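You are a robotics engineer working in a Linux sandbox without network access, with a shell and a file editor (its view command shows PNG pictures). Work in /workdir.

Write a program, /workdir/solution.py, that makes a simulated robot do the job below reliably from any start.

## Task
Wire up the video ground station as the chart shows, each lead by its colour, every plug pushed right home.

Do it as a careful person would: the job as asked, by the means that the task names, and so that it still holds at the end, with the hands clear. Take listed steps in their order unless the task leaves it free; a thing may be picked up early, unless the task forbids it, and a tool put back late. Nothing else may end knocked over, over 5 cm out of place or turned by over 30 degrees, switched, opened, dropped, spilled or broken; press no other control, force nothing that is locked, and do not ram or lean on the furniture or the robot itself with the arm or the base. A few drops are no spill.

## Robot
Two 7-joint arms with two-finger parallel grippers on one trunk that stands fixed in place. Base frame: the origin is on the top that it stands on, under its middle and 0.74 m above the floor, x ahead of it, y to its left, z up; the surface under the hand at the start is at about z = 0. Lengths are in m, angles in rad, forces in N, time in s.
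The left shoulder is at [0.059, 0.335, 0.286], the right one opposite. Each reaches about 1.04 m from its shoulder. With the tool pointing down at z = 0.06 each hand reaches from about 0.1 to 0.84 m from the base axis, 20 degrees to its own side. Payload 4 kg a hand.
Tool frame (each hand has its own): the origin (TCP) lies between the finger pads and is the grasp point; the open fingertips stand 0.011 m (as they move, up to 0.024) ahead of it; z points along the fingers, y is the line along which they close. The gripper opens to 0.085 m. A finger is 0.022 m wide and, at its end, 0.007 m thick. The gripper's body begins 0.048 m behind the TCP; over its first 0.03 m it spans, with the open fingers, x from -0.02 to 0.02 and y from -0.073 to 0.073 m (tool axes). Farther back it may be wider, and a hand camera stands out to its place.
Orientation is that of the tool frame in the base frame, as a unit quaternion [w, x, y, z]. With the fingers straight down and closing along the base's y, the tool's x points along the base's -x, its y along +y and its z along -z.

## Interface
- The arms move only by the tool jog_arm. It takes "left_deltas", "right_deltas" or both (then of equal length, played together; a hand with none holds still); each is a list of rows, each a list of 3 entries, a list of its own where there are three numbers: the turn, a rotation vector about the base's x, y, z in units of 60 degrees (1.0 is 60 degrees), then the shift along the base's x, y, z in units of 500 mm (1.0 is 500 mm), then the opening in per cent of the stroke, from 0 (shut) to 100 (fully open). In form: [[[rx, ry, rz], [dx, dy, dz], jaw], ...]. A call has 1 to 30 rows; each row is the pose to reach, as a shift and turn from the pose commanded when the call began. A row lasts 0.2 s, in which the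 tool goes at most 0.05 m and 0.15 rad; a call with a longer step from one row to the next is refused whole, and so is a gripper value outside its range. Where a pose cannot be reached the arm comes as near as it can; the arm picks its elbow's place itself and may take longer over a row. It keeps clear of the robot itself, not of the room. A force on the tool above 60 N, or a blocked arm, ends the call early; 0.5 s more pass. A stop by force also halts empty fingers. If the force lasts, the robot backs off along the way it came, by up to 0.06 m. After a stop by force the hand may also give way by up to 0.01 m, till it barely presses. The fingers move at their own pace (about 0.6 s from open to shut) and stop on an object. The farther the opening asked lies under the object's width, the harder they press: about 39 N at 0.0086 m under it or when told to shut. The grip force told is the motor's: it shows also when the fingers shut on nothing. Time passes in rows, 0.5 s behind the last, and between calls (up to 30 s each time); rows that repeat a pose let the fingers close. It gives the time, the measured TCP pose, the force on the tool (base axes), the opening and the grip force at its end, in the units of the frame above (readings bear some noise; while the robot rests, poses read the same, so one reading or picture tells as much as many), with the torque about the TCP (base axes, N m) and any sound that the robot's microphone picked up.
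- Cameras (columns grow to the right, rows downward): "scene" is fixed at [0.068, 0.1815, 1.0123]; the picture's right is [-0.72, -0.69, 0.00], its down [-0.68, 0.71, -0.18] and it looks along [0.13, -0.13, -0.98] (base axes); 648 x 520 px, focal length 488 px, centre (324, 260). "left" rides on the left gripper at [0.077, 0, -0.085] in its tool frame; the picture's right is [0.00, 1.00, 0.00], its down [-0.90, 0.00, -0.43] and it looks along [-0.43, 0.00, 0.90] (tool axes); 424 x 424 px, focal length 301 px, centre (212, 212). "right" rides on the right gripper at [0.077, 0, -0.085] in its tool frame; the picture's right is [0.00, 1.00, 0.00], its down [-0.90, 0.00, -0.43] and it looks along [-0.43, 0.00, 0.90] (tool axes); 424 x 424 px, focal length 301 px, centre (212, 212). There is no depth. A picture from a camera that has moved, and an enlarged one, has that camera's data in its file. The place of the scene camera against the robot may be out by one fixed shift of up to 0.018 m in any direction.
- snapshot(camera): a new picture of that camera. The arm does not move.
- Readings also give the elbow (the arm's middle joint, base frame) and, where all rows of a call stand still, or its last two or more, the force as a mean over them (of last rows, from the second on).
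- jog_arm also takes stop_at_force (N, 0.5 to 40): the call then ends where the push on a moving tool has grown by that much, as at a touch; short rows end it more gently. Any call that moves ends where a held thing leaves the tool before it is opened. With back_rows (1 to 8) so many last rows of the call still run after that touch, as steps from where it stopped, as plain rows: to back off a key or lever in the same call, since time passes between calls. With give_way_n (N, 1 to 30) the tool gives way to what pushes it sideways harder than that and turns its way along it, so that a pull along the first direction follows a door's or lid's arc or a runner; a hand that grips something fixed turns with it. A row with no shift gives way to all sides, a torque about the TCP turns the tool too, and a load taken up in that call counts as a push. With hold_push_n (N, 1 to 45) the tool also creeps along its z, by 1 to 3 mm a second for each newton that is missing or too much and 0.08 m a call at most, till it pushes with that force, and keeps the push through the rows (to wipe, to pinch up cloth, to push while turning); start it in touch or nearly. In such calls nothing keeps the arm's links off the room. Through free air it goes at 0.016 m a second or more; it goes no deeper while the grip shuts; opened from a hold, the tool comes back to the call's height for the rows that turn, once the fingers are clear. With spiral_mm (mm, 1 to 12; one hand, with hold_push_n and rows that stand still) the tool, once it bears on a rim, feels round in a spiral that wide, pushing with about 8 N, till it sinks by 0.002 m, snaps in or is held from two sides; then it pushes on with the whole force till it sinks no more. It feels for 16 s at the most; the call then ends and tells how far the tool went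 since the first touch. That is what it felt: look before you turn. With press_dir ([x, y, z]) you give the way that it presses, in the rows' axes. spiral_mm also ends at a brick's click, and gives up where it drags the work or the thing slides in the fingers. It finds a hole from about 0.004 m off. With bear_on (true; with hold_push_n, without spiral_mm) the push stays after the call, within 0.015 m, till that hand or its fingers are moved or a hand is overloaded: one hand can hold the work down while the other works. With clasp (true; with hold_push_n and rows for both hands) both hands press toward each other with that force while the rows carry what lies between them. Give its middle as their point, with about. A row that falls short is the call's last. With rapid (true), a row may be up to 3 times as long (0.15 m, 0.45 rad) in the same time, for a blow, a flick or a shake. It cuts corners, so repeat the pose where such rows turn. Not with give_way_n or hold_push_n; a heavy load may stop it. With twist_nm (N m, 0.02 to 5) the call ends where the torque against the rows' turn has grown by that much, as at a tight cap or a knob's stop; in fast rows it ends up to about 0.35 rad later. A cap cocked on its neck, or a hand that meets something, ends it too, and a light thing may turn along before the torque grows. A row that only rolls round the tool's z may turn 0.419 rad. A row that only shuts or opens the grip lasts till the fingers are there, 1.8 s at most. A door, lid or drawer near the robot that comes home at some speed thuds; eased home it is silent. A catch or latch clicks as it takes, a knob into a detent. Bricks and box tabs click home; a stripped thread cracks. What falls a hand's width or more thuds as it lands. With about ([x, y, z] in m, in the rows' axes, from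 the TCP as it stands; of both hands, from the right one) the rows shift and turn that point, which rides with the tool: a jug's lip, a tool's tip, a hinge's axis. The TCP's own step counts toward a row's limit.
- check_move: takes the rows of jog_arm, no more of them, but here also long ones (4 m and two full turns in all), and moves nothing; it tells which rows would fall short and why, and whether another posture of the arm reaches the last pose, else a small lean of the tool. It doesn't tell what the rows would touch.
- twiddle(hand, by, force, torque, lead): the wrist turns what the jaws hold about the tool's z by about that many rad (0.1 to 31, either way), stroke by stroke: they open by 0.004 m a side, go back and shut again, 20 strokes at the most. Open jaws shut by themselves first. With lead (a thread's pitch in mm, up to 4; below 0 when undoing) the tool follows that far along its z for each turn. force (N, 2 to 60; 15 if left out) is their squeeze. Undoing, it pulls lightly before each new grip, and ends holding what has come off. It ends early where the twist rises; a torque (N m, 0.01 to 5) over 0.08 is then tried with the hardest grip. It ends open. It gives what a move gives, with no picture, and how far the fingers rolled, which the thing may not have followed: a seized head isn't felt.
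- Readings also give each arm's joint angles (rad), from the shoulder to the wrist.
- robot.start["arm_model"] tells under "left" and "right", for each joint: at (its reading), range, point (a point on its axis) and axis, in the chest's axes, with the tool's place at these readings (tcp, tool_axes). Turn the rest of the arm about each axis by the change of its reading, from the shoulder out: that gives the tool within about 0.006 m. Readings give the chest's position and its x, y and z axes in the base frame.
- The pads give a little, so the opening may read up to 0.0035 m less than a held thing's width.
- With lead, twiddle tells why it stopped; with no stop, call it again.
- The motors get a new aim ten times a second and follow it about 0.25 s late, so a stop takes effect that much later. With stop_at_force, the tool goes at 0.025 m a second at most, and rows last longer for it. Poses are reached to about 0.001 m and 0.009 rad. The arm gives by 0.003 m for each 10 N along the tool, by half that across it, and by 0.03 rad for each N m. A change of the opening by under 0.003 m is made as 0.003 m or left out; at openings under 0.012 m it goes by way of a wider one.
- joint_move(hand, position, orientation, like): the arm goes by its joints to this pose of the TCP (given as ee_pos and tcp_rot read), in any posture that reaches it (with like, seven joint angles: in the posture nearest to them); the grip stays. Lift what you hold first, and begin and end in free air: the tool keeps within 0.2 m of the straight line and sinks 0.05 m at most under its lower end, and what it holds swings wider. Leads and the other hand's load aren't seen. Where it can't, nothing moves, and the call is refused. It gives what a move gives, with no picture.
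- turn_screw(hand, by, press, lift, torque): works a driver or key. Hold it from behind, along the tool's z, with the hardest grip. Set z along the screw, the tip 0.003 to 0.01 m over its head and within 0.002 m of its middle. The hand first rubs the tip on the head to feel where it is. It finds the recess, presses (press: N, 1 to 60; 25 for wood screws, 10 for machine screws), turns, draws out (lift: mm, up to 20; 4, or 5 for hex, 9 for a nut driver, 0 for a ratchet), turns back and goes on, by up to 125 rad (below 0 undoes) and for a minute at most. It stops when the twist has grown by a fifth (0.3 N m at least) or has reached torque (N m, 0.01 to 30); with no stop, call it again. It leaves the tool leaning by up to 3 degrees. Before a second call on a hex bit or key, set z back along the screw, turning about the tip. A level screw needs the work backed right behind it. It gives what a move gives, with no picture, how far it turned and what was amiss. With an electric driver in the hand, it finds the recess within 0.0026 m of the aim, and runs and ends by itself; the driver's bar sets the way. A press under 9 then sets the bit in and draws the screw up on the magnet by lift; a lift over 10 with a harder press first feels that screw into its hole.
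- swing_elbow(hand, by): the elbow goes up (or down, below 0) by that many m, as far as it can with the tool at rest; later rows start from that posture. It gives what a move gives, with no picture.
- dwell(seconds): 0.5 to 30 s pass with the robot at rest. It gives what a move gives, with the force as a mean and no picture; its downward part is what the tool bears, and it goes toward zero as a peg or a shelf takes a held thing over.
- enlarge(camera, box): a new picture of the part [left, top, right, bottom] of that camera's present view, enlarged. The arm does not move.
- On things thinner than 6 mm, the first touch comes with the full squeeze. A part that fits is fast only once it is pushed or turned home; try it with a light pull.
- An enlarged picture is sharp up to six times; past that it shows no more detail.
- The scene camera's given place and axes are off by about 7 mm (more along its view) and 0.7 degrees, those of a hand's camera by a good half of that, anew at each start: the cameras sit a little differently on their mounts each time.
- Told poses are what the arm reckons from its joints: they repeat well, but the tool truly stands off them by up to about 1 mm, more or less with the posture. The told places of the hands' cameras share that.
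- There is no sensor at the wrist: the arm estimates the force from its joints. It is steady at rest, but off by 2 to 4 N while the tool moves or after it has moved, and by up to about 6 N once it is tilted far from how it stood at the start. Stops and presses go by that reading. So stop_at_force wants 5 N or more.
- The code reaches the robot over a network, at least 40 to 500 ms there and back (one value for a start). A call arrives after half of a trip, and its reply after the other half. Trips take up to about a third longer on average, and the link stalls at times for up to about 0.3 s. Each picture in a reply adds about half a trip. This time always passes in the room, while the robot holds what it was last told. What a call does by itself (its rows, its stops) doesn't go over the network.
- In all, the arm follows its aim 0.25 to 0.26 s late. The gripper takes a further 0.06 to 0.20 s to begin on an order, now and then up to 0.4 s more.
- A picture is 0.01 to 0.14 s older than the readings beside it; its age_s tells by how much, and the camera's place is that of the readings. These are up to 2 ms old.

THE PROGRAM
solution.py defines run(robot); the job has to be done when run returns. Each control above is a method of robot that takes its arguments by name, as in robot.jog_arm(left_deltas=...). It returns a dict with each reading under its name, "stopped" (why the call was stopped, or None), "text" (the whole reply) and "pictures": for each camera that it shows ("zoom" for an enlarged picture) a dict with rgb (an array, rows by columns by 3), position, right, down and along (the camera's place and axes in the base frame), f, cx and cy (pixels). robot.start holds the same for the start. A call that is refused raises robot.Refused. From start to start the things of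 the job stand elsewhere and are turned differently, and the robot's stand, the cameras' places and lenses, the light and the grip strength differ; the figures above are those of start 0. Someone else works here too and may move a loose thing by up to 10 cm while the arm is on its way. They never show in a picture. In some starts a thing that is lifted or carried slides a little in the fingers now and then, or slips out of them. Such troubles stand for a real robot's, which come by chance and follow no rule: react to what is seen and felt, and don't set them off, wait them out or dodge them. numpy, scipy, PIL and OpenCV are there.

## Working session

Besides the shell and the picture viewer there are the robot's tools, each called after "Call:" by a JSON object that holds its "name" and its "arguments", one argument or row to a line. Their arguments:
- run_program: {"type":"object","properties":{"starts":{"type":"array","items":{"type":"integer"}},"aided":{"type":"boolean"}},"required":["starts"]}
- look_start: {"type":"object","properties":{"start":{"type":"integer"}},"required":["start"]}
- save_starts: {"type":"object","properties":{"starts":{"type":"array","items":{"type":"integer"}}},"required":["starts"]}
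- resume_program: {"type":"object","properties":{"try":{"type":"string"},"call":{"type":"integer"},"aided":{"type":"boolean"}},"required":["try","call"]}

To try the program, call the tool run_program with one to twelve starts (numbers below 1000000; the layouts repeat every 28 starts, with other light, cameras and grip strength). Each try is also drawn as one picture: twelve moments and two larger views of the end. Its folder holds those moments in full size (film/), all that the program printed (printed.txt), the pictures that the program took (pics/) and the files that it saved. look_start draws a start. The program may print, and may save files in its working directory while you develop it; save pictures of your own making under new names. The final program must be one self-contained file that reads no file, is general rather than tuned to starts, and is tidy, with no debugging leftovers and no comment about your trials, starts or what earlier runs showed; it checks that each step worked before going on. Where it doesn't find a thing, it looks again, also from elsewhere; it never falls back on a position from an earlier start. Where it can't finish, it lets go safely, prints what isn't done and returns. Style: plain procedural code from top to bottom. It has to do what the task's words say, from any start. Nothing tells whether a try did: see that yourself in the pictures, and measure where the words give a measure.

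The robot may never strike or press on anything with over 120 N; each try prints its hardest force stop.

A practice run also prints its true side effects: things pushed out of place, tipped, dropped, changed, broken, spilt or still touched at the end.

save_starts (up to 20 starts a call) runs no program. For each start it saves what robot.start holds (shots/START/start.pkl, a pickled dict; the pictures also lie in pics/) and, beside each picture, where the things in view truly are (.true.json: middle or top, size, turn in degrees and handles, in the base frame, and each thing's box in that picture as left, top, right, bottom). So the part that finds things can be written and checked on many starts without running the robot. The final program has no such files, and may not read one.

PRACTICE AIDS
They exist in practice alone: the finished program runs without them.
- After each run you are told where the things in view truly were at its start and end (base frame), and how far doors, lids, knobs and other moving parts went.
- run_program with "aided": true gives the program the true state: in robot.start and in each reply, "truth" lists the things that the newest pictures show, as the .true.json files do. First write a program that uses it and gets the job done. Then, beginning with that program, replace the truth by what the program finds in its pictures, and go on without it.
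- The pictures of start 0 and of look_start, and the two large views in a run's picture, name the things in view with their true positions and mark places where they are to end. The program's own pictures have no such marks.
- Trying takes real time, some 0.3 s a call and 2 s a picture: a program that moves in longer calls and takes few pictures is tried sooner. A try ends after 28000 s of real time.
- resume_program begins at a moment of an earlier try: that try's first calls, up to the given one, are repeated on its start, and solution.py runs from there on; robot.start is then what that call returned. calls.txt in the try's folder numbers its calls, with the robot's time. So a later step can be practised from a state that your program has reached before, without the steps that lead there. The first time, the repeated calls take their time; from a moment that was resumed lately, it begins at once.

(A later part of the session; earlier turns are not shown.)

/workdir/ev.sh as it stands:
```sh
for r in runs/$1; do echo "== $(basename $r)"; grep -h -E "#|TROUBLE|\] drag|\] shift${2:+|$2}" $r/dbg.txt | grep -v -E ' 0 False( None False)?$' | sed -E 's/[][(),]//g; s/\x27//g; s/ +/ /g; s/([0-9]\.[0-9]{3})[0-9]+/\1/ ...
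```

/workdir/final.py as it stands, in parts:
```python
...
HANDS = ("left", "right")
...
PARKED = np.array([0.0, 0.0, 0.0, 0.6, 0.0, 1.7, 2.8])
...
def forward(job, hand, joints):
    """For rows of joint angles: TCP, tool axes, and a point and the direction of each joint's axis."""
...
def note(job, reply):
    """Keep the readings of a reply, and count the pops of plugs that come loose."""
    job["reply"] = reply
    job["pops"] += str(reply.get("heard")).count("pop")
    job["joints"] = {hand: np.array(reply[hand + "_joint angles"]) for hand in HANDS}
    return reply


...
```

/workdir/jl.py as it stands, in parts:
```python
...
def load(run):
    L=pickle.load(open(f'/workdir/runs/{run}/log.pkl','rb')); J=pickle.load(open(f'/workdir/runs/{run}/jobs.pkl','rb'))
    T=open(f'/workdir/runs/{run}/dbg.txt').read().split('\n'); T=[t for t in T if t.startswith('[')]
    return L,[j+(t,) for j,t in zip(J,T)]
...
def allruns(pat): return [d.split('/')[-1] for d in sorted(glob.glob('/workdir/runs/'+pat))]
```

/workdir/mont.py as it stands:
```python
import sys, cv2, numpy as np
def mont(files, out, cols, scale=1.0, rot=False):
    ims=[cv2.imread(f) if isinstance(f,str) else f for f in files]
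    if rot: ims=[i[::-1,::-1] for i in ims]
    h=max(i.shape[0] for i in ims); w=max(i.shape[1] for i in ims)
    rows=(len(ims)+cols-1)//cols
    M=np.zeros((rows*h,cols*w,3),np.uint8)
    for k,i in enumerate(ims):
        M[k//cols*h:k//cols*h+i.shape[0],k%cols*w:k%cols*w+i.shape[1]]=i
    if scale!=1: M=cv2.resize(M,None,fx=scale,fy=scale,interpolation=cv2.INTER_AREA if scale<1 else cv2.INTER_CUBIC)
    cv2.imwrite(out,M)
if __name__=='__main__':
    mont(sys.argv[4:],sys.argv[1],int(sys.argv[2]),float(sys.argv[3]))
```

Call:
{"name": "run_program", "arguments": {
  "starts": [335,338,339,340,346,348,349,350,353,355,357,362]
}}

```text
start 335: the program ran to its end; ended at 754 s after 444 calls; force stops 0; side effects: none; picture: runs/020_start335/film.png
truly, at the start (base frame, m): white power lead middle [0.261, 0.344, 0.003]; white power plug middle [0.353, 0.321, 0.006], turned -117.0 degrees; white power plug middle [0.328, 0.278, 0.006], turned -119.0 degrees; green video lead middle [0.188, 0.248, 0.003]; green video plug middle [0.305, 0.206, 0.006], turned -122.0 degrees; green video plug middle [0.278, 0.159, 0.006], turned -124.0 degrees; orange power lead middle [0.313, -0.044, 0.002]; orange power plug middle [0.384, 0.031, 0.006], turned -59.0 degrees; orange power plug middle [0.411, -0.012, 0.006], turned -58.0 degrees; red power lead middle [0.272, -0.113, 0.004]; red power plug middle [0.394, -0.089, 0.006], turned -92.0 degrees; red power plug middle [0.388, -0.14, 0.006], turned -88.0 degrees; yellow video lead middle [0.299, -0.225, 0.004]; yellow video plug middle [0.395, -0.232, 0.006], turned -108.0 degrees; yellow video plug middle [0.379, -0.279, 0.006], turned -108.0 degrees; wiring chart middle [0.636, 0.06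, 0.133], turned -90.0 degrees
truly, at the end (base frame, m): white power lead middle [0.341, 0.024, 0.023]; white power plug middle [0.426, 0.082, 0.048], turned -90.0 degrees; white power plug middle [0.426, -0.03, 0.048], turned -90.0 degrees; green video lead middle [0.314, -0.022, 0.018]; green video plug middle [0.428, 0.125, 0.048], turned -90.0 degrees; green video plug middle [0.428, -0.16, 0.048], turned -90.0 degrees; orange power lead middle [0.332, -0.14, 0.022]; orange power plug middle [0.426, -0.073, 0.048], turned -90.0 degrees; orange power plug middle [0.426, -0.205, 0.048], turned -90.0 degrees; red power lead middle [0.322, 0.124, 0.017]; red power plug middle [0.426, 0.282, 0.048], turned -90.0 degrees; red power plug middle [0.426, 0.013, 0.049], turned -90.0 degrees; yellow video lead middle [0.337, 0.201, 0.029]; yellow video plug middle [0.429, 0.238, 0.048], turned 93.0 degrees; yellow video plug middle [0.428, 0.168, 0.048], turned -90.0 degrees
real time 938 calls 444 troubles 0

start 338: the program ran to its end; ended at 845 s after 489 calls; force stops 0; side effects: none; picture: runs/020_start338/film.png
truly, at the start (base frame, m): white power lead middle [0.29, 0.368, 0.003]; white power plug middle [0.378, 0.402, 0.006], turned -84.0 degrees; white power plug middle [0.383, 0.353, 0.006], turned -84.0 degrees; green video lead middle [0.186, 0.178, 0.004]; green video plug middle [0.308, 0.197, 0.006], turned -92.0 degrees; green video plug middle [0.307, 0.147, 0.006], turned -94.0 degrees; orange power lead middle [0.198, 0.089, 0.002]; orange power plug middle [0.301, 0.08, 0.006], turned -108.0 degrees; orange power plug middle [0.284, 0.033, 0.006], turned -108.0 degrees; red power lead middle [0.215, -0.133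, 0.002]; red power plug middle [0.297, -0.043, 0.006], turned -54.0 degrees; red power plug middle [0.326, -0.083, 0.006], turned -54.0 degrees; yellow video lead middle [0.123, -0.219, 0.003]; yellow video plug middle [0.218, -0.235, 0.006], turned -115.0 degrees; yellow video plug middle [0.197, -0.28, 0.006], turned -115.0 degrees; wiring chart middle [0.588, 0.082, 0.133], turned -90.0 degrees
truly, at the end (base frame, m): white power lead middle [0.291, 0.027, 0.023]; white power plug middle [0.376, 0.082, 0.048], turned -90.0 degrees; white power plug middle [0.376, -0.03, 0.048], turned -90.0 degrees; green video lead middle [0.265, -0.018, 0.018]; green video plug middle [0.379, 0.125, 0.048], turned -90.0 degrees; green video plug middle [0.378, -0.16, 0.048], turned -90.0 degrees; orange power lead middle [0.281, -0.139, 0.025]; orange power plug middle [0.376, -0.073, 0.049], turned -90.0 degrees; orange power plug middle [0.376, -0.205, 0.048], turned -90.0 degrees; red power lead middle [0.325, 0.153, 0.034]; red power plug middle [0.376, 0.282, 0.048], turned 90.0 degrees; red power plug middle [0.376, 0.013, 0.049], turned -90.0 degrees; yellow video lead middle [0.289, 0.214, 0.036]; yellow video plug middle [0.379, 0.238, 0.048], turned -90.0 degrees; yellow video plug middle [0.378, 0.168, 0.048], turned -90.0 degrees
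Setback: the fingers did not close on the plug alone
Setback: the fingers did not close on the plug alone
Setback: the fingers did not close on the plug alone
real time 1002 calls 489 troubles 3

start 339: the program ran to its end; ended at 778 s after 394 calls; force stops 0; side effects: none; picture: runs/020_start339/film.png
truly, at the start (base frame, m): white power lead middle [0.296, 0.391, 0.003]; white power plug middle [0.369, 0.45, 0.006], turned -67.0 degrees; white power plug middle [0.389, 0.404, 0.006], turned -67.0 degrees; green video lead middle [0.212, 0.276, 0.002]; green video plug middle [0.335, 0.268, 0.006], turned -105.0 degrees; green video plug middle [0.322, 0.22, 0.006], turned -105.0 degrees; orange power lead middle [0.283, 0.146, 0.002]; orange power plug middle [0.383, 0.169, 0.006], turned -91.0 degrees; orange power plug middle [0.383, 0.119, 0.006], turned -91.0 degrees; red power lead middle [0.229, -0.078, 0.002]; red power plug middle [0.349, -0.061, 0.006], turned -94.0 degrees; red power plug middle [0.346, -0.111, 0.006], turned -94.0 degrees; yellow video lead middle [0.309, -0.248, 0.003]; yellow video plug middle [0.388, -0.193, 0.006], turned -70.0 degrees; yellow video plug middle [0.405, -0.24, 0.006], turned -70.0 degrees; wiring chart middle [0.636, 0.11, 0.133], turned -90.0 degrees
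truly, at the end (base frame, m): white power lead middle [0.341, 0.075, 0.023]; white power plug middle [0.426, 0.132, 0.048], turned -90.0 degrees; white power plug middle [0.426, 0.02, 0.048], turned -90.0 degrees; green video lead middle [0.314, 0.034, 0.017]; green video plug middle [0.429, 0.175, 0.048], turned -90.0 degrees; green video plug middle [0.428, -0.11, 0.048], turned -90.0 degrees; orange power lead middle [0.33, -0.088, 0.024]; orange power plug middle [0.426, -0.023, 0.048], turned -90.0 degrees; orange power plug middle [0.426, -0.155, 0.048], turned -90.0 degrees; red power lead middle [0.312, 0.198, 0.017]; red power plug middle [0.426, 0.332, 0.048], turned -90.0 degrees; red power plug middle [0.426, 0.063, 0.048], turned -90.0 degrees; yellow video lead middle [0.352, 0.254, 0.026]; yellow video plug middle [0.428, 0.218, 0.048], turned -90.0 degrees; yellow video plug middle [0.428, 0.288, 0.048], turned -90.0 degrees
real time 829 calls 394 troubles 0

start 340: the program ran to its end; ended at 859 s after 406 calls; force stops 0; side effects: none; picture: runs/020_start340/film.png
truly, at the start (base frame, m): white power lead middle [0.214, 0.332, 0.003]; white power plug middle [0.287, 0.392, 0.006], turned -66.0 degrees; white power plug middle [0.307, 0.346, 0.006], turned -66.0 degrees; green video lead middle [0.144, 0.142, 0.002]; green video plug middle [0.261, 0.182, 0.006], turned -83.0 degrees; green video plug middle [0.267, 0.132, 0.006], turned -83.0 degrees; orange power lead middle [0.223, -0.059, 0.004]; orange power plug middle [0.285, 0.019, 0.006], turned -55.0 degrees; orange power plug middle [0.315, -0.012, 0.006], turned -46.0 degrees; red power lead middle [0.24, -0.098, 0.002]; red power plug middle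 [0.356, -0.064, 0.006], turned -85.0 degrees; red power plug middle [0.359, -0.114, 0.006], turned -86.0 degrees; yellow video lead middle [0.239, -0.157, 0.005]; yellow video plug middle [0.336, -0.165, 0.006], turned -108.0 degrees; yellow video plug middle [0.317, -0.211, 0.006], turned -110.0 degrees; wiring chart middle [0.586, 0.06, 0.133], turned -90.0 degrees
truly, at the end (base frame, m): white power lead middle [0.291, 0.025, 0.023]; white power plug middle [0.376, 0.082, 0.048], turned -90.0 degrees; white power plug middle [0.376, -0.03, 0.048], turned -90.0 degrees; green video lead middle [0.264, -0.019, 0.018]; green video plug middle [0.378, 0.125, 0.048], turned -90.0 degrees; green video plug middle [0.378, -0.16, 0.048], turned -90.0 degrees; orange power lead middle [0.281, -0.14, 0.023]; orange power plug middle [0.376, -0.073, 0.048], turned -90.0 degrees; orange power plug middle [0.376, -0.205, 0.048], turned -90.0 degrees; red power lead middle [0.263, 0.149, 0.017]; red power plug middle [0.376, 0.282, 0.048], turned -90.0 degrees; red power plug middle [0.376, 0.013, 0.048], turned -90.0 degrees; yellow video lead middle [0.309, 0.182, 0.045]; yellow video plug middle [0.379, 0.168, 0.048], turned 56.0 degrees; yellow video plug middle [0.378, 0.238, 0.048], turned -89.0 degrees
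real time 925 calls 406 troubles 0

start 346: the program ran to its end; ended at 740 s after 414 calls; force stops 0; side effects: none; picture: runs/020_start346/film.png
truly, at the start (base frame, m): white power lead middle [0.345, 0.395, 0.003]; white power plug middle [0.439, 0.397, 0.006], turned -104.0 degrees; white power plug middle [0.427, 0.349, 0.006], turned -104.0 degrees; green video lead middle [0.218, 0.164, 0.002]; green video plug middle [0.334, 0.191, 0.006], turned -85.0 degrees; green video plug middle [0.341, 0.143, 0.006], turned -95.0 degrees; orange power lead middle [0.201, 0.02, 0.002]; orange power plug middle [0.301, 0.038, 0.006], turned -93.0 degrees; orange power plug middle [0.3, -0.012, 0.006], turned -97.0 degrees; red power lead middle [0.195, -0.112, 0.002]; red power plug middle [0.316, -0.117, 0.006], turned -104.0 degrees; red power plug middle [0.304, -0.166, 0.006], turned -104.0 degrees; yellow video lead middle [0.226, -0.336, 0.003]; yellow video plug middle [0.312, -0.304, 0.006], turned -73.0 degrees; yellow video plug middle [0.327, -0.352, 0.006], turned -73.0 degrees; wiring chart middle [0.586, 0.06, 0.133], turned -90.0 degrees
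truly, at the end (base frame, m): white power lead middle [0.291, 0.026, 0.024]; white power plug middle [0.376, 0.082, 0.048], turned -90.0 degrees; white power plug middle [0.376, -0.03, 0.048], turned -90.0 degrees; green video lead middle [0.263, -0.008, 0.019]; green video plug middle [0.379, 0.125, 0.048], turned -90.0 degrees; green video plug middle [0.378, -0.16, 0.048], turned -90.0 degrees; orange power lead middle [0.281, -0.139, 0.024]; orange power plug middle [0.376, -0.073, 0.048], turned -90.0 degrees; orange power plug middle [0.376, -0.205, 0.048], turned -90.0 degrees; red power lead middle [0.274, 0.137, 0.016]; red power plug middle [0.376, 0.282, 0.048], turned 15.0 degrees; red power plug middle [0.376, 0.013, 0.048], turned -90.0 degrees; yellow video lead middle [0.29, 0.22, 0.025]; yellow video plug middle [0.379, 0.238, 0.048], turned -90.0 degrees; yellow video plug middle [0.379, 0.168, 0.048], turned -90.0 degrees
real time 881 calls 414 troubles 0

start 348: the program ran to its end; ended at 940 s after 417 calls; force stops 0; side effects: none; picture: runs/020_start348/film.png
truly, at the start (base frame, m): white power lead middle [0.246, 0.41, 0.003]; white power plug middle [0.338, 0.429, 0.006], turned -94.0 degrees; white power plug middle [0.335, 0.379, 0.006], turned -94.0 degrees; green video lead middle [0.258, 0.242, 0.002]; green video plug middle [0.379, 0.215, 0.006], turned -114.0 degrees; green video plug middle [0.358, 0.17, 0.006], turned -114.0 degrees; orange power lead middle [0.284, -0.031, 0.002]; orange power plug middle [0.36, 0.039, 0.006], turned -61.0 degrees; orange power plug middle [0.383, -0.005, 0.006], turned -61.0 degrees; red power lead middle [0.265, -0.101, 0.005]; red power plug middle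 [0.396, -0.065, 0.006], turned -84.0 degrees; red power plug middle [0.401, -0.115, 0.006], turned -84.0 degrees; yellow video lead middle [0.24, -0.172, 0.003]; yellow video plug middle [0.335, -0.154, 0.006], turned -95.0 degrees; yellow video plug middle [0.331, -0.204, 0.006], turned -95.0 degrees; wiring chart middle [0.636, 0.11, 0.133], turned -90.0 degrees
truly, at the end (base frame, m): white power lead middle [0.341, 0.074, 0.023]; white power plug middle [0.426, 0.132, 0.048], turned -90.0 degrees; white power plug middle [0.426, 0.02, 0.048], turned -90.0 degrees; green video lead middle [0.314, 0.03, 0.018]; green video plug middle [0.429, 0.175, 0.048], turned -90.0 degrees; green video plug middle [0.428, -0.11, 0.048], turned -90.0 degrees; orange power lead middle [0.331, -0.086, 0.022]; orange power plug middle [0.426, -0.023, 0.048], turned -90.0 degrees; orange power plug middle [0.426, -0.155, 0.047], turned -90.0 degrees; red power lead middle [0.304, 0.194, 0.02]; red power plug middle [0.426, 0.332, 0.048], turned -90.0 degrees; red power plug middle [0.426, 0.063, 0.048], turned -90.0 degrees; yellow video lead middle [0.344, 0.248, 0.035]; yellow video plug middle [0.429, 0.218, 0.048], turned 78.0 degrees; yellow video plug middle [0.429, 0.288, 0.048], turned -90.0 degrees
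real time 942 calls 417 troubles 0

start 349: the program ran to its end; ended at 813 s after 466 calls; force stops 0; side effects: none; picture: runs/020_start349/film.png
truly, at the start (base frame, m): white power lead middle [0.177, 0.396, 0.003]; white power plug middle [0.271, 0.402, 0.006], turned -102.0 degrees; white power plug middle [0.261, 0.353, 0.006], turned -102.0 degrees; green video lead middle [0.231, 0.218, 0.002]; green video plug middle [0.354, 0.22, 0.006], turned -101.0 degrees; green video plug middle [0.345, 0.171, 0.006], turned -101.0 degrees; orange power lead middle [0.224, 0.002, 0.002]; orange power plug middle [0.321, 0.034, 0.006], turned -89.0 degrees; orange power plug middle [0.325, -0.016, 0.006], turned -85.0 degrees; red power lead middle [0.197, -0.03, 0.004]; red power plug middle [0.308, -0.071, 0.006], turned -109.0 degrees; red power plug middle [0.287, -0.113, 0.006], turned -116.0 degrees; yellow video lead middle [0.105, -0.15, 0.003]; yellow video plug middle [0.199, -0.127, 0.006], turned -92.0 degrees; yellow video plug middle [0.198, -0.177, 0.006], turned -92.0 degrees; wiring chart middle [0.585, -0.015, 0.133], turned -90.0 degrees
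truly, at the end (base frame, m): white power lead middle [0.291, 0.025, 0.022]; white power plug middle [0.376, 0.082, 0.048], turned -90.0 degrees; white power plug middle [0.376, -0.03, 0.048], turned -90.0 degrees; green video lead middle [0.264, -0.014, 0.016]; green video plug middle [0.379, 0.125, 0.048], turned -90.0 degrees; green video plug middle [0.378, -0.16, 0.048], turned -90.0 degrees; orange power lead middle [0.28, -0.14, 0.024]; orange power plug middle [0.376, -0.073, 0.048], turned -90.0 degrees; orange power plug middle [0.376, -0.205, 0.048], turned -90.0 degrees; red power lead middle [0.301, 0.151, 0.034]; red power plug middle [0.376, 0.282, 0.048], turned 90.0 degrees; red power plug middle [0.376, 0.013, 0.048], turned -90.0 degrees; yellow video lead middle [0.297, 0.204, 0.032]; yellow video plug middle [0.379, 0.168, 0.048], turned -90.0 degrees; yellow video plug middle [0.378, 0.238, 0.048], turned -90.0 degrees
Setback: the hand fell short of its goal
real time 1005 calls 466 troubles 1

start 350: the program ran to its end; ended at 861 s after 386 calls; force stops 0; side effects: none; picture: runs/020_start350/film.png
truly, at the start (base frame, m): white power lead middle [0.304, 0.418, 0.003]; white power plug middle [0.397, 0.403, 0.006], turned -114.0 degrees; white power plug middle [0.376, 0.358, 0.006], turned -114.0 degrees; green video lead middle [0.202, 0.199, 0.002]; green video plug middle [0.315, 0.249, 0.006], turned -78.0 degrees; green video plug middle [0.325, 0.2, 0.006], turned -78.0 degrees; orange power lead middle [0.301, 0.2, 0.005]; orange power plug middle [0.409, 0.195, 0.006], turned -111.0 degrees; orange power plug middle [0.391, 0.148, 0.006], turned -111.0 degrees; red power lead middle [0.285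, -0.059, 0.002]; red power plug middle [0.373, 0.025, 0.006], turned -58.0 degrees; red power plug middle [0.399, -0.018, 0.006], turned -58.0 degrees; yellow video lead middle [0.277, -0.214, 0.003]; yellow video plug middle [0.341, -0.143, 0.006], turned -57.0 degrees; yellow video plug middle [0.368, -0.184, 0.006], turned -57.0 degrees; wiring chart middle [0.636, 0.16, 0.133], turned -90.0 degrees
truly, at the end (base frame, m): white power lead middle [0.34, 0.125, 0.024]; white power plug middle [0.426, 0.182, 0.048], turned -90.0 degrees; white power plug middle [0.426, 0.07, 0.048], turned -90.0 degrees; green video lead middle [0.314, 0.077, 0.018]; green video plug middle [0.429, 0.225, 0.048], turned -90.0 degrees; green video plug middle [0.428, -0.06, 0.048], turned -90.0 degrees; orange power lead middle [0.327, -0.04, 0.024]; orange power plug middle [0.426, 0.027, 0.048], turned -90.0 degrees; orange power plug middle [0.426, -0.105, 0.048], turned -90.0 degrees; red power lead middle [0.317, 0.269, 0.026]; red power plug middle [0.426, 0.113, 0.048], turned -90.0 degrees; red power plug middle [0.426, 0.382, 0.048], turned 90.0 degrees; yellow video lead middle [0.344, 0.298, 0.035]; yellow video plug middle [0.429, 0.268, 0.048], turned 12.0 degrees; yellow video plug middle [0.428, 0.338, 0.048], turned -90.0 degrees
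real time 882 calls 386 troubles 0

start 353: the program ran to its end; ended at 903 s after 430 calls; force stops 0; side effects: none; picture: runs/020_start353/film.png
truly, at the start (base frame, m): white power lead middle [0.273, 0.395, 0.003]; white power plug middle [0.366, 0.379, 0.006], turned -116.0 degrees; white power plug middle [0.345, 0.333, 0.006], turned -116.0 degrees; green video lead middle [0.216, 0.173, 0.003]; green video plug middle [0.323, 0.235, 0.006], turned -72.0 degrees; green video plug middle [0.339, 0.188, 0.006], turned -72.0 degrees; orange power lead middle [0.196, 0.071, 0.003]; orange power plug middle [0.297, 0.091, 0.006], turned -93.0 degrees; orange power plug middle [0.295, 0.041, 0.006], turned -93.0 degrees; red power lead middle [0.175, -0.09, 0.002]; red power plug middle [0.296, -0.102, 0.006], turned -107.0 degrees; red power plug middle [0.281, -0.149, 0.006], turned -107.0 degrees; yellow video lead middle [0.196, -0.31, 0.003]; yellow video plug middle [0.281, -0.265, 0.006], turned -77.0 degrees; yellow video plug middle [0.292, -0.314, 0.006], turned -77.0 degrees; wiring chart middle [0.586, 0.054, 0.133], turned -91.0 degrees
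truly, at the end (base frame, m): white power lead middle [0.291, 0.023, 0.024]; white power plug middle [0.376, 0.082, 0.048], turned -90.0 degrees; white power plug middle [0.376, -0.03, 0.048], turned -90.0 degrees; green video lead middle [0.271, -0.037, 0.018]; green video plug middle [0.378, 0.125, 0.048], turned -90.0 degrees; green video plug middle [0.378, -0.16, 0.048], turned -90.0 degrees; orange power lead middle [0.292, -0.164, 0.02]; orange power plug middle [0.376, -0.073, 0.048], turned -90.0 degrees; orange power plug middle [0.376, -0.205, 0.048], turned -90.0 degrees; red power lead middle [0.263, 0.146, 0.016]; red power plug middle [0.376, 0.282, 0.048], turned -90.0 degrees; red power plug middle [0.376, 0.013, 0.048], turned -90.0 degrees; yellow video lead middle [0.29, 0.207, 0.024]; yellow video plug middle [0.378, 0.238, 0.048], turned -90.0 degrees; yellow video plug middle [0.379, 0.168, 0.048], turned -90.0 degrees
real time 959 calls 430 troubles 0

start 355: the program ran to its end; ended at 762 s after 432 calls; force stops 0; side effects: none; picture: runs/020_start355/film.png
truly, at the start (base frame, m): white power lead middle [0.278, 0.38, 0.003]; white power plug middle [0.367, 0.411, 0.006], turned -86.0 degrees; white power plug middle [0.371, 0.362, 0.006], turned -86.0 degrees; green video lead middle [0.121, 0.138, 0.002]; green video plug middle [0.256, 0.194, 0.006], turned -76.0 degrees; green video plug middle [0.222, 0.128, 0.006], turned -78.0 degrees; orange power lead middle [0.24, 0.053, 0.002]; orange power plug middle [0.345, 0.046, 0.006], turned -103.0 degrees; orange power plug middle [0.327, 0.001, 0.006], turned -109.0 degrees; red power lead middle [0.219, -0.139, 0.004]; red power plug middle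 [0.332, -0.094, 0.006], turned -81.0 degrees; red power plug middle [0.338, -0.144, 0.006], turned -82.0 degrees; yellow video lead middle [0.24, -0.261, 0.004]; yellow video plug middle [0.338, -0.262, 0.006], turned -102.0 degrees; yellow video plug middle [0.322, -0.309, 0.006], turned -106.0 degrees; wiring chart middle [0.586, 0.06, 0.133], turned -90.0 degrees
truly, at the end (base frame, m): white power lead middle [0.292, 0.023, 0.022]; white power plug middle [0.376, 0.082, 0.048], turned -90.0 degrees; white power plug middle [0.376, -0.03, 0.048], turned -90.0 degrees; green video lead middle [0.264, -0.019, 0.018]; green video plug middle [0.378, 0.125, 0.048], turned -90.0 degrees; green video plug middle [0.378, -0.16, 0.048], turned -90.0 degrees; orange power lead middle [0.281, -0.138, 0.024]; orange power plug middle [0.376, -0.073, 0.048], turned -90.0 degrees; orange power plug middle [0.376, -0.205, 0.048], turned -90.0 degrees; red power lead middle [0.269, 0.128, 0.017]; red power plug middle [0.376, 0.282, 0.049], turned -90.0 degrees; red power plug middle [0.376, 0.013, 0.048], turned -90.0 degrees; yellow video lead middle [0.305, 0.188, 0.036]; yellow video plug middle [0.378, 0.238, 0.048], turned 90.0 degrees; yellow video plug middle [0.378, 0.168, 0.048], turned 90.0 degrees
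Setback: the fingers met something on the way down
real time 886 calls 432 troubles 1

start 357: the program ran to its end; ended at 711 s after 407 calls; force stops 0; side effects: none; picture: runs/020_start357/film.png
truly, at the start (base frame, m): white power lead middle [0.267, 0.264, 0.003]; white power plug middle [0.351, 0.305, 0.006], turned -80.0 degrees; white power plug middle [0.36, 0.256, 0.006], turned -80.0 degrees; green video lead middle [0.187, 0.135, 0.002]; green video plug middle [0.307, 0.162, 0.006], turned -89.0 degrees; green video plug middle [0.308, 0.112, 0.006], turned -89.0 degrees; orange power lead middle [0.251, -0.037, 0.002]; orange power plug middle [0.341, 0.012, 0.006], turned -76.0 degrees; orange power plug middle [0.354, -0.036, 0.006], turned -76.0 degrees; red power lead middle [0.194, -0.094, 0.003]; red power plug middle [0.312, -0.111, 0.006], turned -108.0 degrees; red power plug middle [0.297, -0.159, 0.006], turned -106.0 degrees; yellow video lead middle [0.189, -0.289, 0.003]; yellow video plug middle [0.274, -0.245, 0.006], turned -78.0 degrees; yellow video plug middle [0.285, -0.293, 0.006], turned -78.0 degrees; wiring chart middle [0.586, 0.06, 0.133], turned -90.0 degrees
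truly, at the end (base frame, m): white power lead middle [0.291, 0.025, 0.023]; white power plug middle [0.376, 0.082, 0.048], turned -90.0 degrees; white power plug middle [0.376, -0.03, 0.048], turned -90.0 degrees; green video lead middle [0.264, -0.02, 0.018]; green video plug middle [0.378, 0.125, 0.048], turned -90.0 degrees; green video plug middle [0.378, -0.16, 0.048], turned -90.0 degrees; orange power lead middle [0.281, -0.137, 0.023]; orange power plug middle [0.376, -0.073, 0.049], turned -90.0 degrees; orange power plug middle [0.376, -0.205, 0.048], turned -90.0 degrees; red power lead middle [0.263, 0.144, 0.017]; red power plug middle [0.376, 0.282, 0.048], turned -90.0 degrees; red power plug middle [0.376, 0.013, 0.048], turned -90.0 degrees; yellow video lead middle [0.299, 0.193, 0.035]; yellow video plug middle [0.379, 0.168, 0.048], turned -88.0 degrees; yellow video plug middle [0.378, 0.238, 0.048], turned -89.0 degrees
Setback: the hand fell short of its goal
Setback: the hand fell short of its goal
real time 800 calls 407 troubles 2

start 362: the program ran to its end; ended at 939 s after 485 calls; force stops 0; side effects: none; picture: runs/020_start362/film.png
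truly, at the start (base frame, m): white power lead middle [0.262, 0.41, 0.003]; white power plug middle [0.346, 0.451, 0.006], turned -79.0 degrees; white power plug middle [0.356, 0.402, 0.006], turned -79.0 degrees; green video lead middle [0.119, 0.171, 0.003]; green video plug middle [0.213, 0.251, 0.006], turned -60.0 degrees; green video plug middle [0.238, 0.208, 0.006], turned -62.0 degrees; orange power lead middle [0.206, 0.099, 0.002]; orange power plug middle [0.301, 0.139, 0.006], turned -82.0 degrees; orange power plug middle [0.309, 0.089, 0.006], turned -82.0 degrees; red power lead middle [0.195, -0.029, 0.002]; red power plug middle [0.299, 0.034, 0.006], turned -71.0 degrees; red power plug middle [0.315, -0.013, 0.006], turned -71.0 degrees; yellow video lead middle [0.211, -0.22, 0.003]; yellow video plug middle [0.275, -0.148, 0.006], turned -57.0 degrees; yellow video plug middle [0.302, -0.19, 0.006], turned -57.0 degrees; wiring chart middle [0.536, 0.11, 0.133], turned -90.0 degrees
truly, at the end (base frame, m): white power lead middle [0.241, 0.074, 0.024]; white power plug middle [0.326, 0.132, 0.048], turned -90.0 degrees; white power plug middle [0.326, 0.02, 0.048], turned -90.0 degrees; green video lead middle [0.213, 0.04, 0.018]; green video plug middle [0.329, 0.175, 0.048], turned -90.0 degrees; green video plug middle [0.328, -0.11, 0.048], turned -90.0 degrees; orange power lead middle [0.23, -0.087, 0.024]; orange power plug middle [0.326, -0.023, 0.048], turned -90.0 degrees; orange power plug middle [0.326, -0.155, 0.048], turned -90.0 degrees; red power lead middle [0.218, 0.211, 0.018]; red power plug middle [0.326, 0.332, 0.048], turned -90.0 degrees; red power plug middle [0.326, 0.063, 0.048], turned -90.0 degrees; yellow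 video lead middle [0.245, 0.246, 0.034]; yellow video plug middle [0.329, 0.218, 0.048], turned 90.0 degrees; yellow video plug middle [0.329, 0.288, 0.048], turned -90.0 degrees
real time 1020 calls 485 troubles 0
```

```bash
cd /workdir && bash ev.sh '020_*' '' 110 | grep -v -E 'shift (red|yellow) 3 ' | grep -B1 -v '^==' | grep -v '^--'; for r in 349 357 355 338; do echo $r; grep -B3 TROUBLE runs/020_start$r/dbg.txt | grep -v -e clutter -e '^--' | sed -E 's/  +/ /g; s/([0-9]\.[0-9]{3})[0-9]+/\1/g' | cut -c1-170; done
```

```text
== 020_start338
201 shift white 4 384 right 0.3 -0.01 0.001 0.0 -0.1 0.259
317 T red the fingers did not close on the plug alone
335 T red the fingers did not close on the plug alone
351 T red the fingers did not close on the plug alone
366 drag red 4 440 right -0.137 0.124 2.236 0. -0.102 0.236 -0.008
== 020_start346
190 shift white 4 304 False
196 drag white 4 656 right -0.041 0.353 0.152 0.35 -0.148 0.211 0.282
== 020_start348
199 shift white 4 384 left -0.3 0.0 0.001 0.0 -0.14 0.259
== 020_start349
285 T red the hand fell short of its goal
348 shift red 4 208 right 0.6 0.01 0.001 0.0 -0.134 0.155
== 020_start353
106 shift orange 4 32 False
109 drag orange 4 172 left -0.148 -0.015 1.226 0. -0.078 -0.117 0.171
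206 shift white 4 304 False
208 shift white 4 272 False
214 drag white 4 656 right -0.123 0.354 -0.245 0. -0.121 0.185 -0.008
== 020_start355
350 T yellow the fingers met something on the way down
== 020_start357
239 T red the hand fell short of its goal
259 T red the hand fell short of its goal
== 020_start362
210 shift white 4 16 False
215 shift white 4 304 False
222 drag white 4 640 right -0.047 0.327 -2.454 -0.35 -0.127 0.172 0.221
344 drag red 4 356 right -0.191 0.147 -1.481 -0.35 -0.314 0.155 0.672
367 shift red 4 304 right 0.0 0.0 0.001 0.0 -0.155 0.151
349
[280] hover 0.96 [ 0.781 -0.675 -0.011] [-0.05 -0.007]
[282] down [ 0.101 -0.548 0.376 0.484 1.741 -3.412] [-0.4 -0.9 -1.9]
[283] shut 0.012 [ 0.101 -0.448 0.476 0.484 1.741 -3.412] [-0.3 -1. -0.7]
[285] TROUBLE red the hand fell short of its goal
357
[230] search red 301 [(0.71, ([-0.15 , -0.135]), -0.2), (0.54, ([-0.18 , -0.128]), 2.95), (0.48, ([-0.195, -0.118]), -0.98), (0.47, ([-0.216, -0.089]), 2.16)]
[232] search red 301 [(0.71, ([-0.15 , -0.135]), -0.2), (0.54, ([-0.18 , -0.128]), 2.95), (0.48, ([-0.195, -0.118]), -0.98), (0.47, ([-0.216, -0.089]), 2.16)]
[234] search red 301 [(0.96, ([-0.224, -0.21 ]), -0.59), (0.71, ([-0.15 , -0.135]), -0.2), (0.58, ([-0.179, -0.129]), 2.95), (0.57, ([-0.243, -0.192]), 2.36)]
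[239] TROUBLE red the hand fell short of its goal
[249] search red 301 [(0.71, ([-0.149, -0.134]), -0.2), (0.56, ([-0.18 , -0.129]), 2.95), (0.46, ([-0.196, -0.117]), -0.98), (0.46, ([-0.22 , -0.214]), -1.57)]
[251] search red 301 [(0.71, ([-0.149, -0.134]), -0.2), (0.56, ([-0.18 , -0.129]), 2.95), (0.49, ([-0.276, -0.029]), 0.0), (0.49, ([-0.254, -0.037]), -0.39)]
[254] search red 301 [(0.96, ([-0.223, -0.209]), -0.59), (0.71, ([-0.149, -0.134]), -0.2), (0.6, ([-0.178, -0.13 ]), 2.95), (0.57, ([-0.243, -0.191]), 2.16)]
[259] TROUBLE red the hand fell short of its goal
355
[345] plug_in yellow 2 600 ('left', (0.42, -0.004, 0.004), -0.679, 0.25) [-0.095 0.214 0. ] (([ 0.377, 0.001, 0.202, -0.1 ]), 0.063)
[347] hover 0.99 [-1.364 -1.13 -0.018] [ 0.08 -0.019]
[350] down [ 2.096 -0.838 6.146 1.601 4.546 -3.682] [1.8 0. 8.4]
[350] TROUBLE yellow the fingers met something on the way down
338
[314] hover 0.97 [-3.619 -0.444 -0.022] [-0.385 0.282]
[316] down [ 0.023 -0.393 -0.14 1.542 1.14 5.045] [0.4 1. 0.9]
[317] shut 0.017 [ 0.023 -0.393 0.06 1.542 1.14 5.045] [0.3 0.9 1.2]
[317] TROUBLE red the fingers did not close on the plug alone
[330] hover 0.98 [-1.114 -0.491 -0.014] [-0.125 0.073]
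[334] down [-0.283 0.124 -0.216 2.638 -2.319 0.324] [ 0. -0.1 0. ]
[335] shut 0.016 [-0.283 0.124 -0.316 2.638 -2.319 0.324] [-0.2 0.1 0.1]
[335] TROUBLE red the fingers did not close on the plug alone
[348] hover 0.97 [-0.691 -1.135 -0.009] [-0.224 0.167]
[350] down [-0.438 0.386 -0.578 1.825 -1.269 0.372] [-0.9 0.9 0.3]
[351] shut 0.016 [-0.538 0.386 -0.578 1.825 -1.269 0.372] [-1. 1. 0.1]
[351] TROUBLE red the fingers did not close on the plug alone
```

View /workdir/runs/020_start338/film.png

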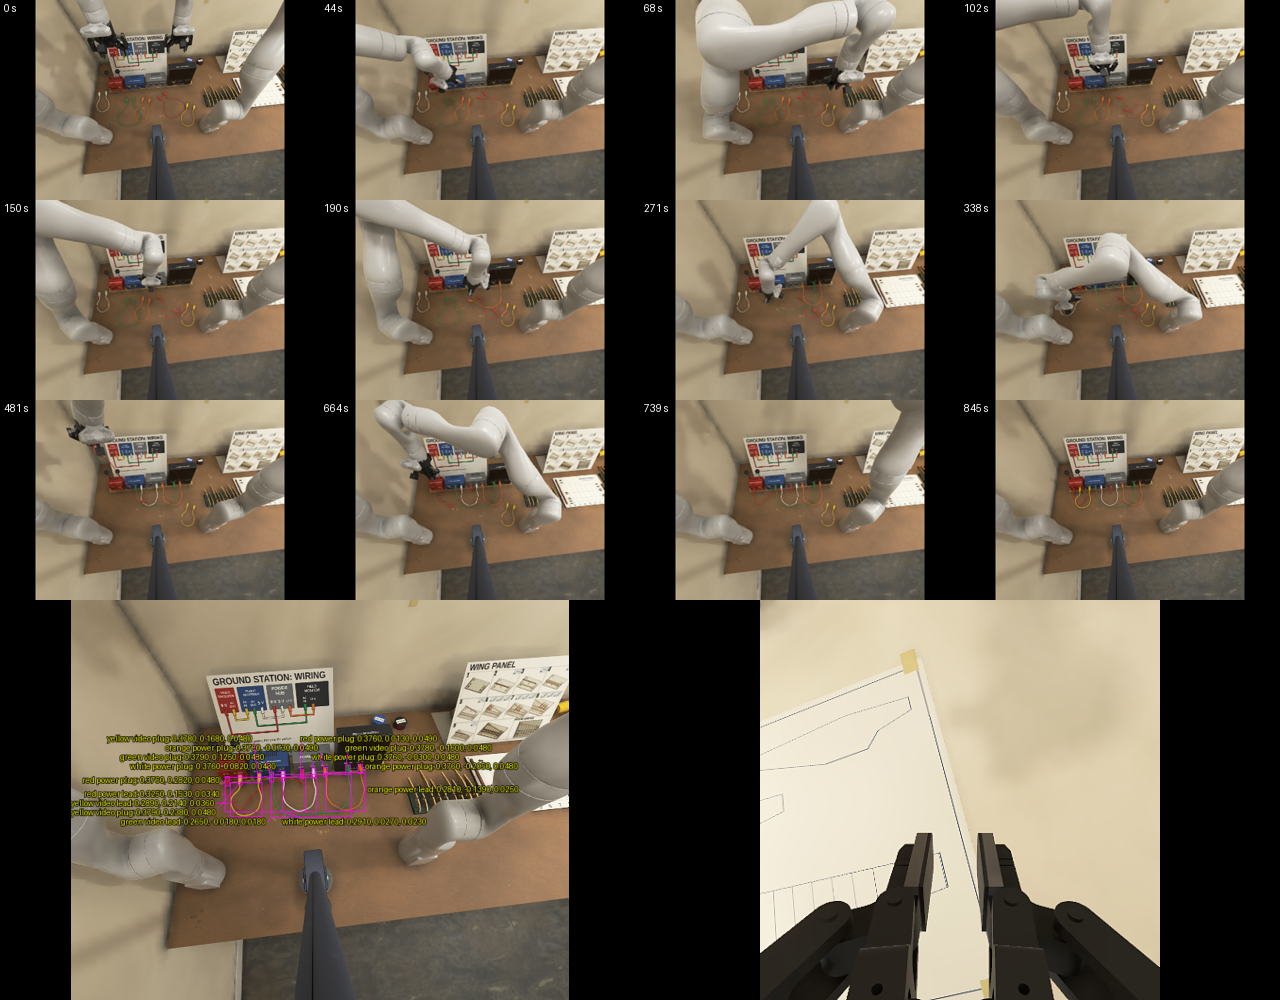

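```bash
cd /workdir && python - <<'E'
from jl import *
for run,ns in (('020_start357',(237,238,239,240,259)),('020_start349',(284,285,286)),('017_start74',(181,182,183))):
    L,J=load(run)
    for n in ns:
        name,kw,r=L[n]; h=[k for k in kw if 'deltas' in k]; hand=h[0].split('_')[0] if h else kw.get('hand',kw.get('camera'))
        t=r['text']; print(run,n,name,hand,len(kw[h[0]]) if h else '',r.get(hand+'_ee_pos'),np.round(r.get(hand+'_joint angles',[0]),2),'|',t[:t.find('t:')][:260].replace('\n',' '))
E
```

```text
020_start357 237 jog_arm left 4 [0.1199, -0.2288, 0.2464] [ 1.3   0.68 -0.33  1.11  0.21  1.39  1.14] | 
020_start357 238 enlarge left  None [0] | 4.99 times; it has an f, cx and cy of its ow
020_start357 239 jog_arm left 4 [0.122, -0.229, 0.246] [ 1.29  0.68 -0.33  1.11  0.21  1.39  1.14] | 
020_start357 240 joint_move left  [0.2963, 0.0314, 0.3019] [ 0.61  0.21 -0.35  1.66  0.07  1.29  2.16] | 
020_start357 259 jog_arm left 4 [0.1257, -0.2294, 0.2464] [ 1.29  0.68 -0.33  1.11  0.21  1.38  1.16] | 
020_start349 284 jog_arm left 26 [0.2394, -0.2392, 0.423] [ 1.39  0.65 -0.34  0.72  0.7   1.74  2.12] | 
020_start349 285 jog_arm left 25 [0.2395, -0.2419, 0.4275] [ 1.4   0.66 -0.33  0.68  0.72  1.75  2.13] | 
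020_start349 286 jog_arm left 19 [0.2049, -0.2261, 0.0829] [ 1.41  0.77 -0.2   1.65  0.92  0.73  1.33] | 
017_start74 181 jog_arm right 26 [0.3136, 0.327, 0.2497] [1.47 0.96 0.18 0.63 0.36 1.44 1.87] | 
017_start74 182 jog_arm right 9 [0.3334, 0.1575, 0.2463] [1.25 0.6  0.13 1.24 0.16 1.25 1.81] | 
017_start74 183 jog_arm right 11 [0.2878, 0.1689, 0.087] [1.35 0.76 0.15 1.5  0.17 0.84 1.64] | 
```

```bash
cd /workdir && python - <<'E'
from jl import *
for run,ns in (('020_start357',(239,)),('020_start349',(284,285)),('017_start74',(182,))):
    L,J=load(run)
    for n in ns:
        t=L[n][2]['text']; print(run,n,'|',' / '.join(l for l in t.split('\n') if not l.startswith(('left_','right_','chest','t:','truth','[','{')))[:420])
E
```

```text
020_start357 239 | left hand out of reach, approached as far as the arm can: row 1 (row 1: the arm would meet the other arm; short by 0.034 m and 0.0 rad) / left joints allow a turn about the tool's z of: [0.524, 0.0]
020_start349 284 | left joints allow a turn about the tool's z of: [1.047, -4.712] / head pan, tilt: [0.047, 1.087]
020_start349 285 | left hand out of reach, approached as far as the arm can: row 1 (row 1: the arm would meet the other arm; short by 0.014 m and 0.017 rad) / left joints allow a turn about the tool's z of: [0.873, -0.175] / head pan, tilt: [0.047, 1.087]
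017_start74 182 | right joints allow a turn about the tool's z of: [5.585, -1.396]
```

```bash
cd /workdir && cat > other.py <<'E'
from jl import *
L,J=load('017_start74')
for n in (181,182):
    name,kw,r=L[n]; print(n,np.array(L[n-1][2]['right_ee_pos'])+0.5*np.array(kw['right_deltas'][-1][1]),r['right_ee_pos'],[l for l in r['text'].split('\n') if 'reach' in l or 'short' in l or 'slow' in l])
def pts(hand,q):
    tcp,axes,P,_=forward(job,hand,np.array(q)[None]); s,e,w=P[0,1],P[0,3],P[0,5]; k=np.linspace(0,1,9)[:,None]
    return np.vstack([s+(e-s)*k,e+(w-e)*k,w+(tcp[0]-0.08*axes[0][:,2]-w)*k]),tcp[0],axes[0]
print(pts('right',PARKED)[0][[0,8,17,26]])
R=[]; E=[]
for run in allruns('0[12][0578]_*'):
    try: L,J=load(run)
    except Exception: continue
    for n,(name,kw,r) in enumerate(L):
        if name not in('jog_arm','joint_move') or 'refused' in r or n<5: continue
        A,B=(pts(h,r[h+'_joint angles'])[0] for h in HANDS); d=np.linalg.norm(A[:,None]-B,axis=2); i=np.unravel_index(d.argmin(),d.shape)
        R.append((d.min(),'other arm' in r['text'],run,n,int(i[0]),int(i[1])))
        h=[k for k in kw if 'deltas' in k]
        if h and len(kw[h[0]])==26 and 'stop_at_force' not in kw:
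            h=h[0].split('_')[0]; p=[x[2] for x in L[:n] if h+'_ee_pos' in x[2]][-1]
            E.append(np.linalg.norm(np.array(p[h+'_ee_pos'])+.5*np.array(kw[h+'_deltas'][-1][1])-r[h+'_ee_pos']))
R.sort(); print([(round(r[0],3),*r[2:]) for r in R if r[1]]); print([(round(r[0],3),r[4],r[5]) for r in R if not r[1]][:25]); print(len(R),[sum(r[0]<t for r in R) for t in(.15,.17,.19,.21)]); print(np.percentile(E,[50,90,99,100]),len(E))
E
python other.py
```

```text
181 [0.331 0.217 0.386] [0.3136, 0.327, 0.2497] ['right hand out of reach, approached as far as the arm can: row 14 (row 14: the arm would meet the other arm; short by 0.02 m and 0.052 rad)']
182 [0.334 0.158 0.247] [0.3334, 0.1575, 0.2463] []
[[ 0.06  -0.335  0.286]
 [ 0.06  -0.335  0.707]
 [ 0.237 -0.329  0.966]
 [ 0.409 -0.329  0.813]]
[(np.float64(0.105), '017_start74', 181, 4, 17), (np.float64(0.114), '020_start349', 285, 17, 8), (np.float64(0.123), '020_start357', 239, 22, 3), (np.float64(0.125), '020_start357', 259, 22, 3), (np.float64(0.131), '020_start349', 271, 20, 4)]
[(np.float64(0.114), 2, 16), (np.float64(0.116), 2, 16), (np.float64(0.117), 17, 8), (np.float64(0.119), 3, 18), (np.float64(0.12), 1, 16), (np.float64(0.121), 2, 18), (np.float64(0.122), 1, 16), (np.float64(0.122), 22, 3), (np.float64(0.122), 20, 4), (np.float64(0.122), 1, 16), (np.float64(0.123), 1, 17), (np.float64(0.123), 1, 16), (np.float64(0.124), 1, 16), (np.float64(0.124), 1, 16), (np.float64(0.124), 1, 16), (np.float64(0.126), 2, 17), (np.float64(0.126), 1, 15), (np.float64(0.126), 1, 15), (np.float64(0.127), 3, 17), (np.float64(0.13), 1, 17), (np.float64(0.13), 1, 17), (np.float64(0.13), 2, 17), (np.float64(0.131), 17, 3), (np.float64(0.132), 17, 2), (np.float64(0.132), 16, 2)]
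15040 [np.int64(154), np.int64(436), np.int64(863), np.int64(1525)]
[0.001 0.001 0.002 0.176] 319
```

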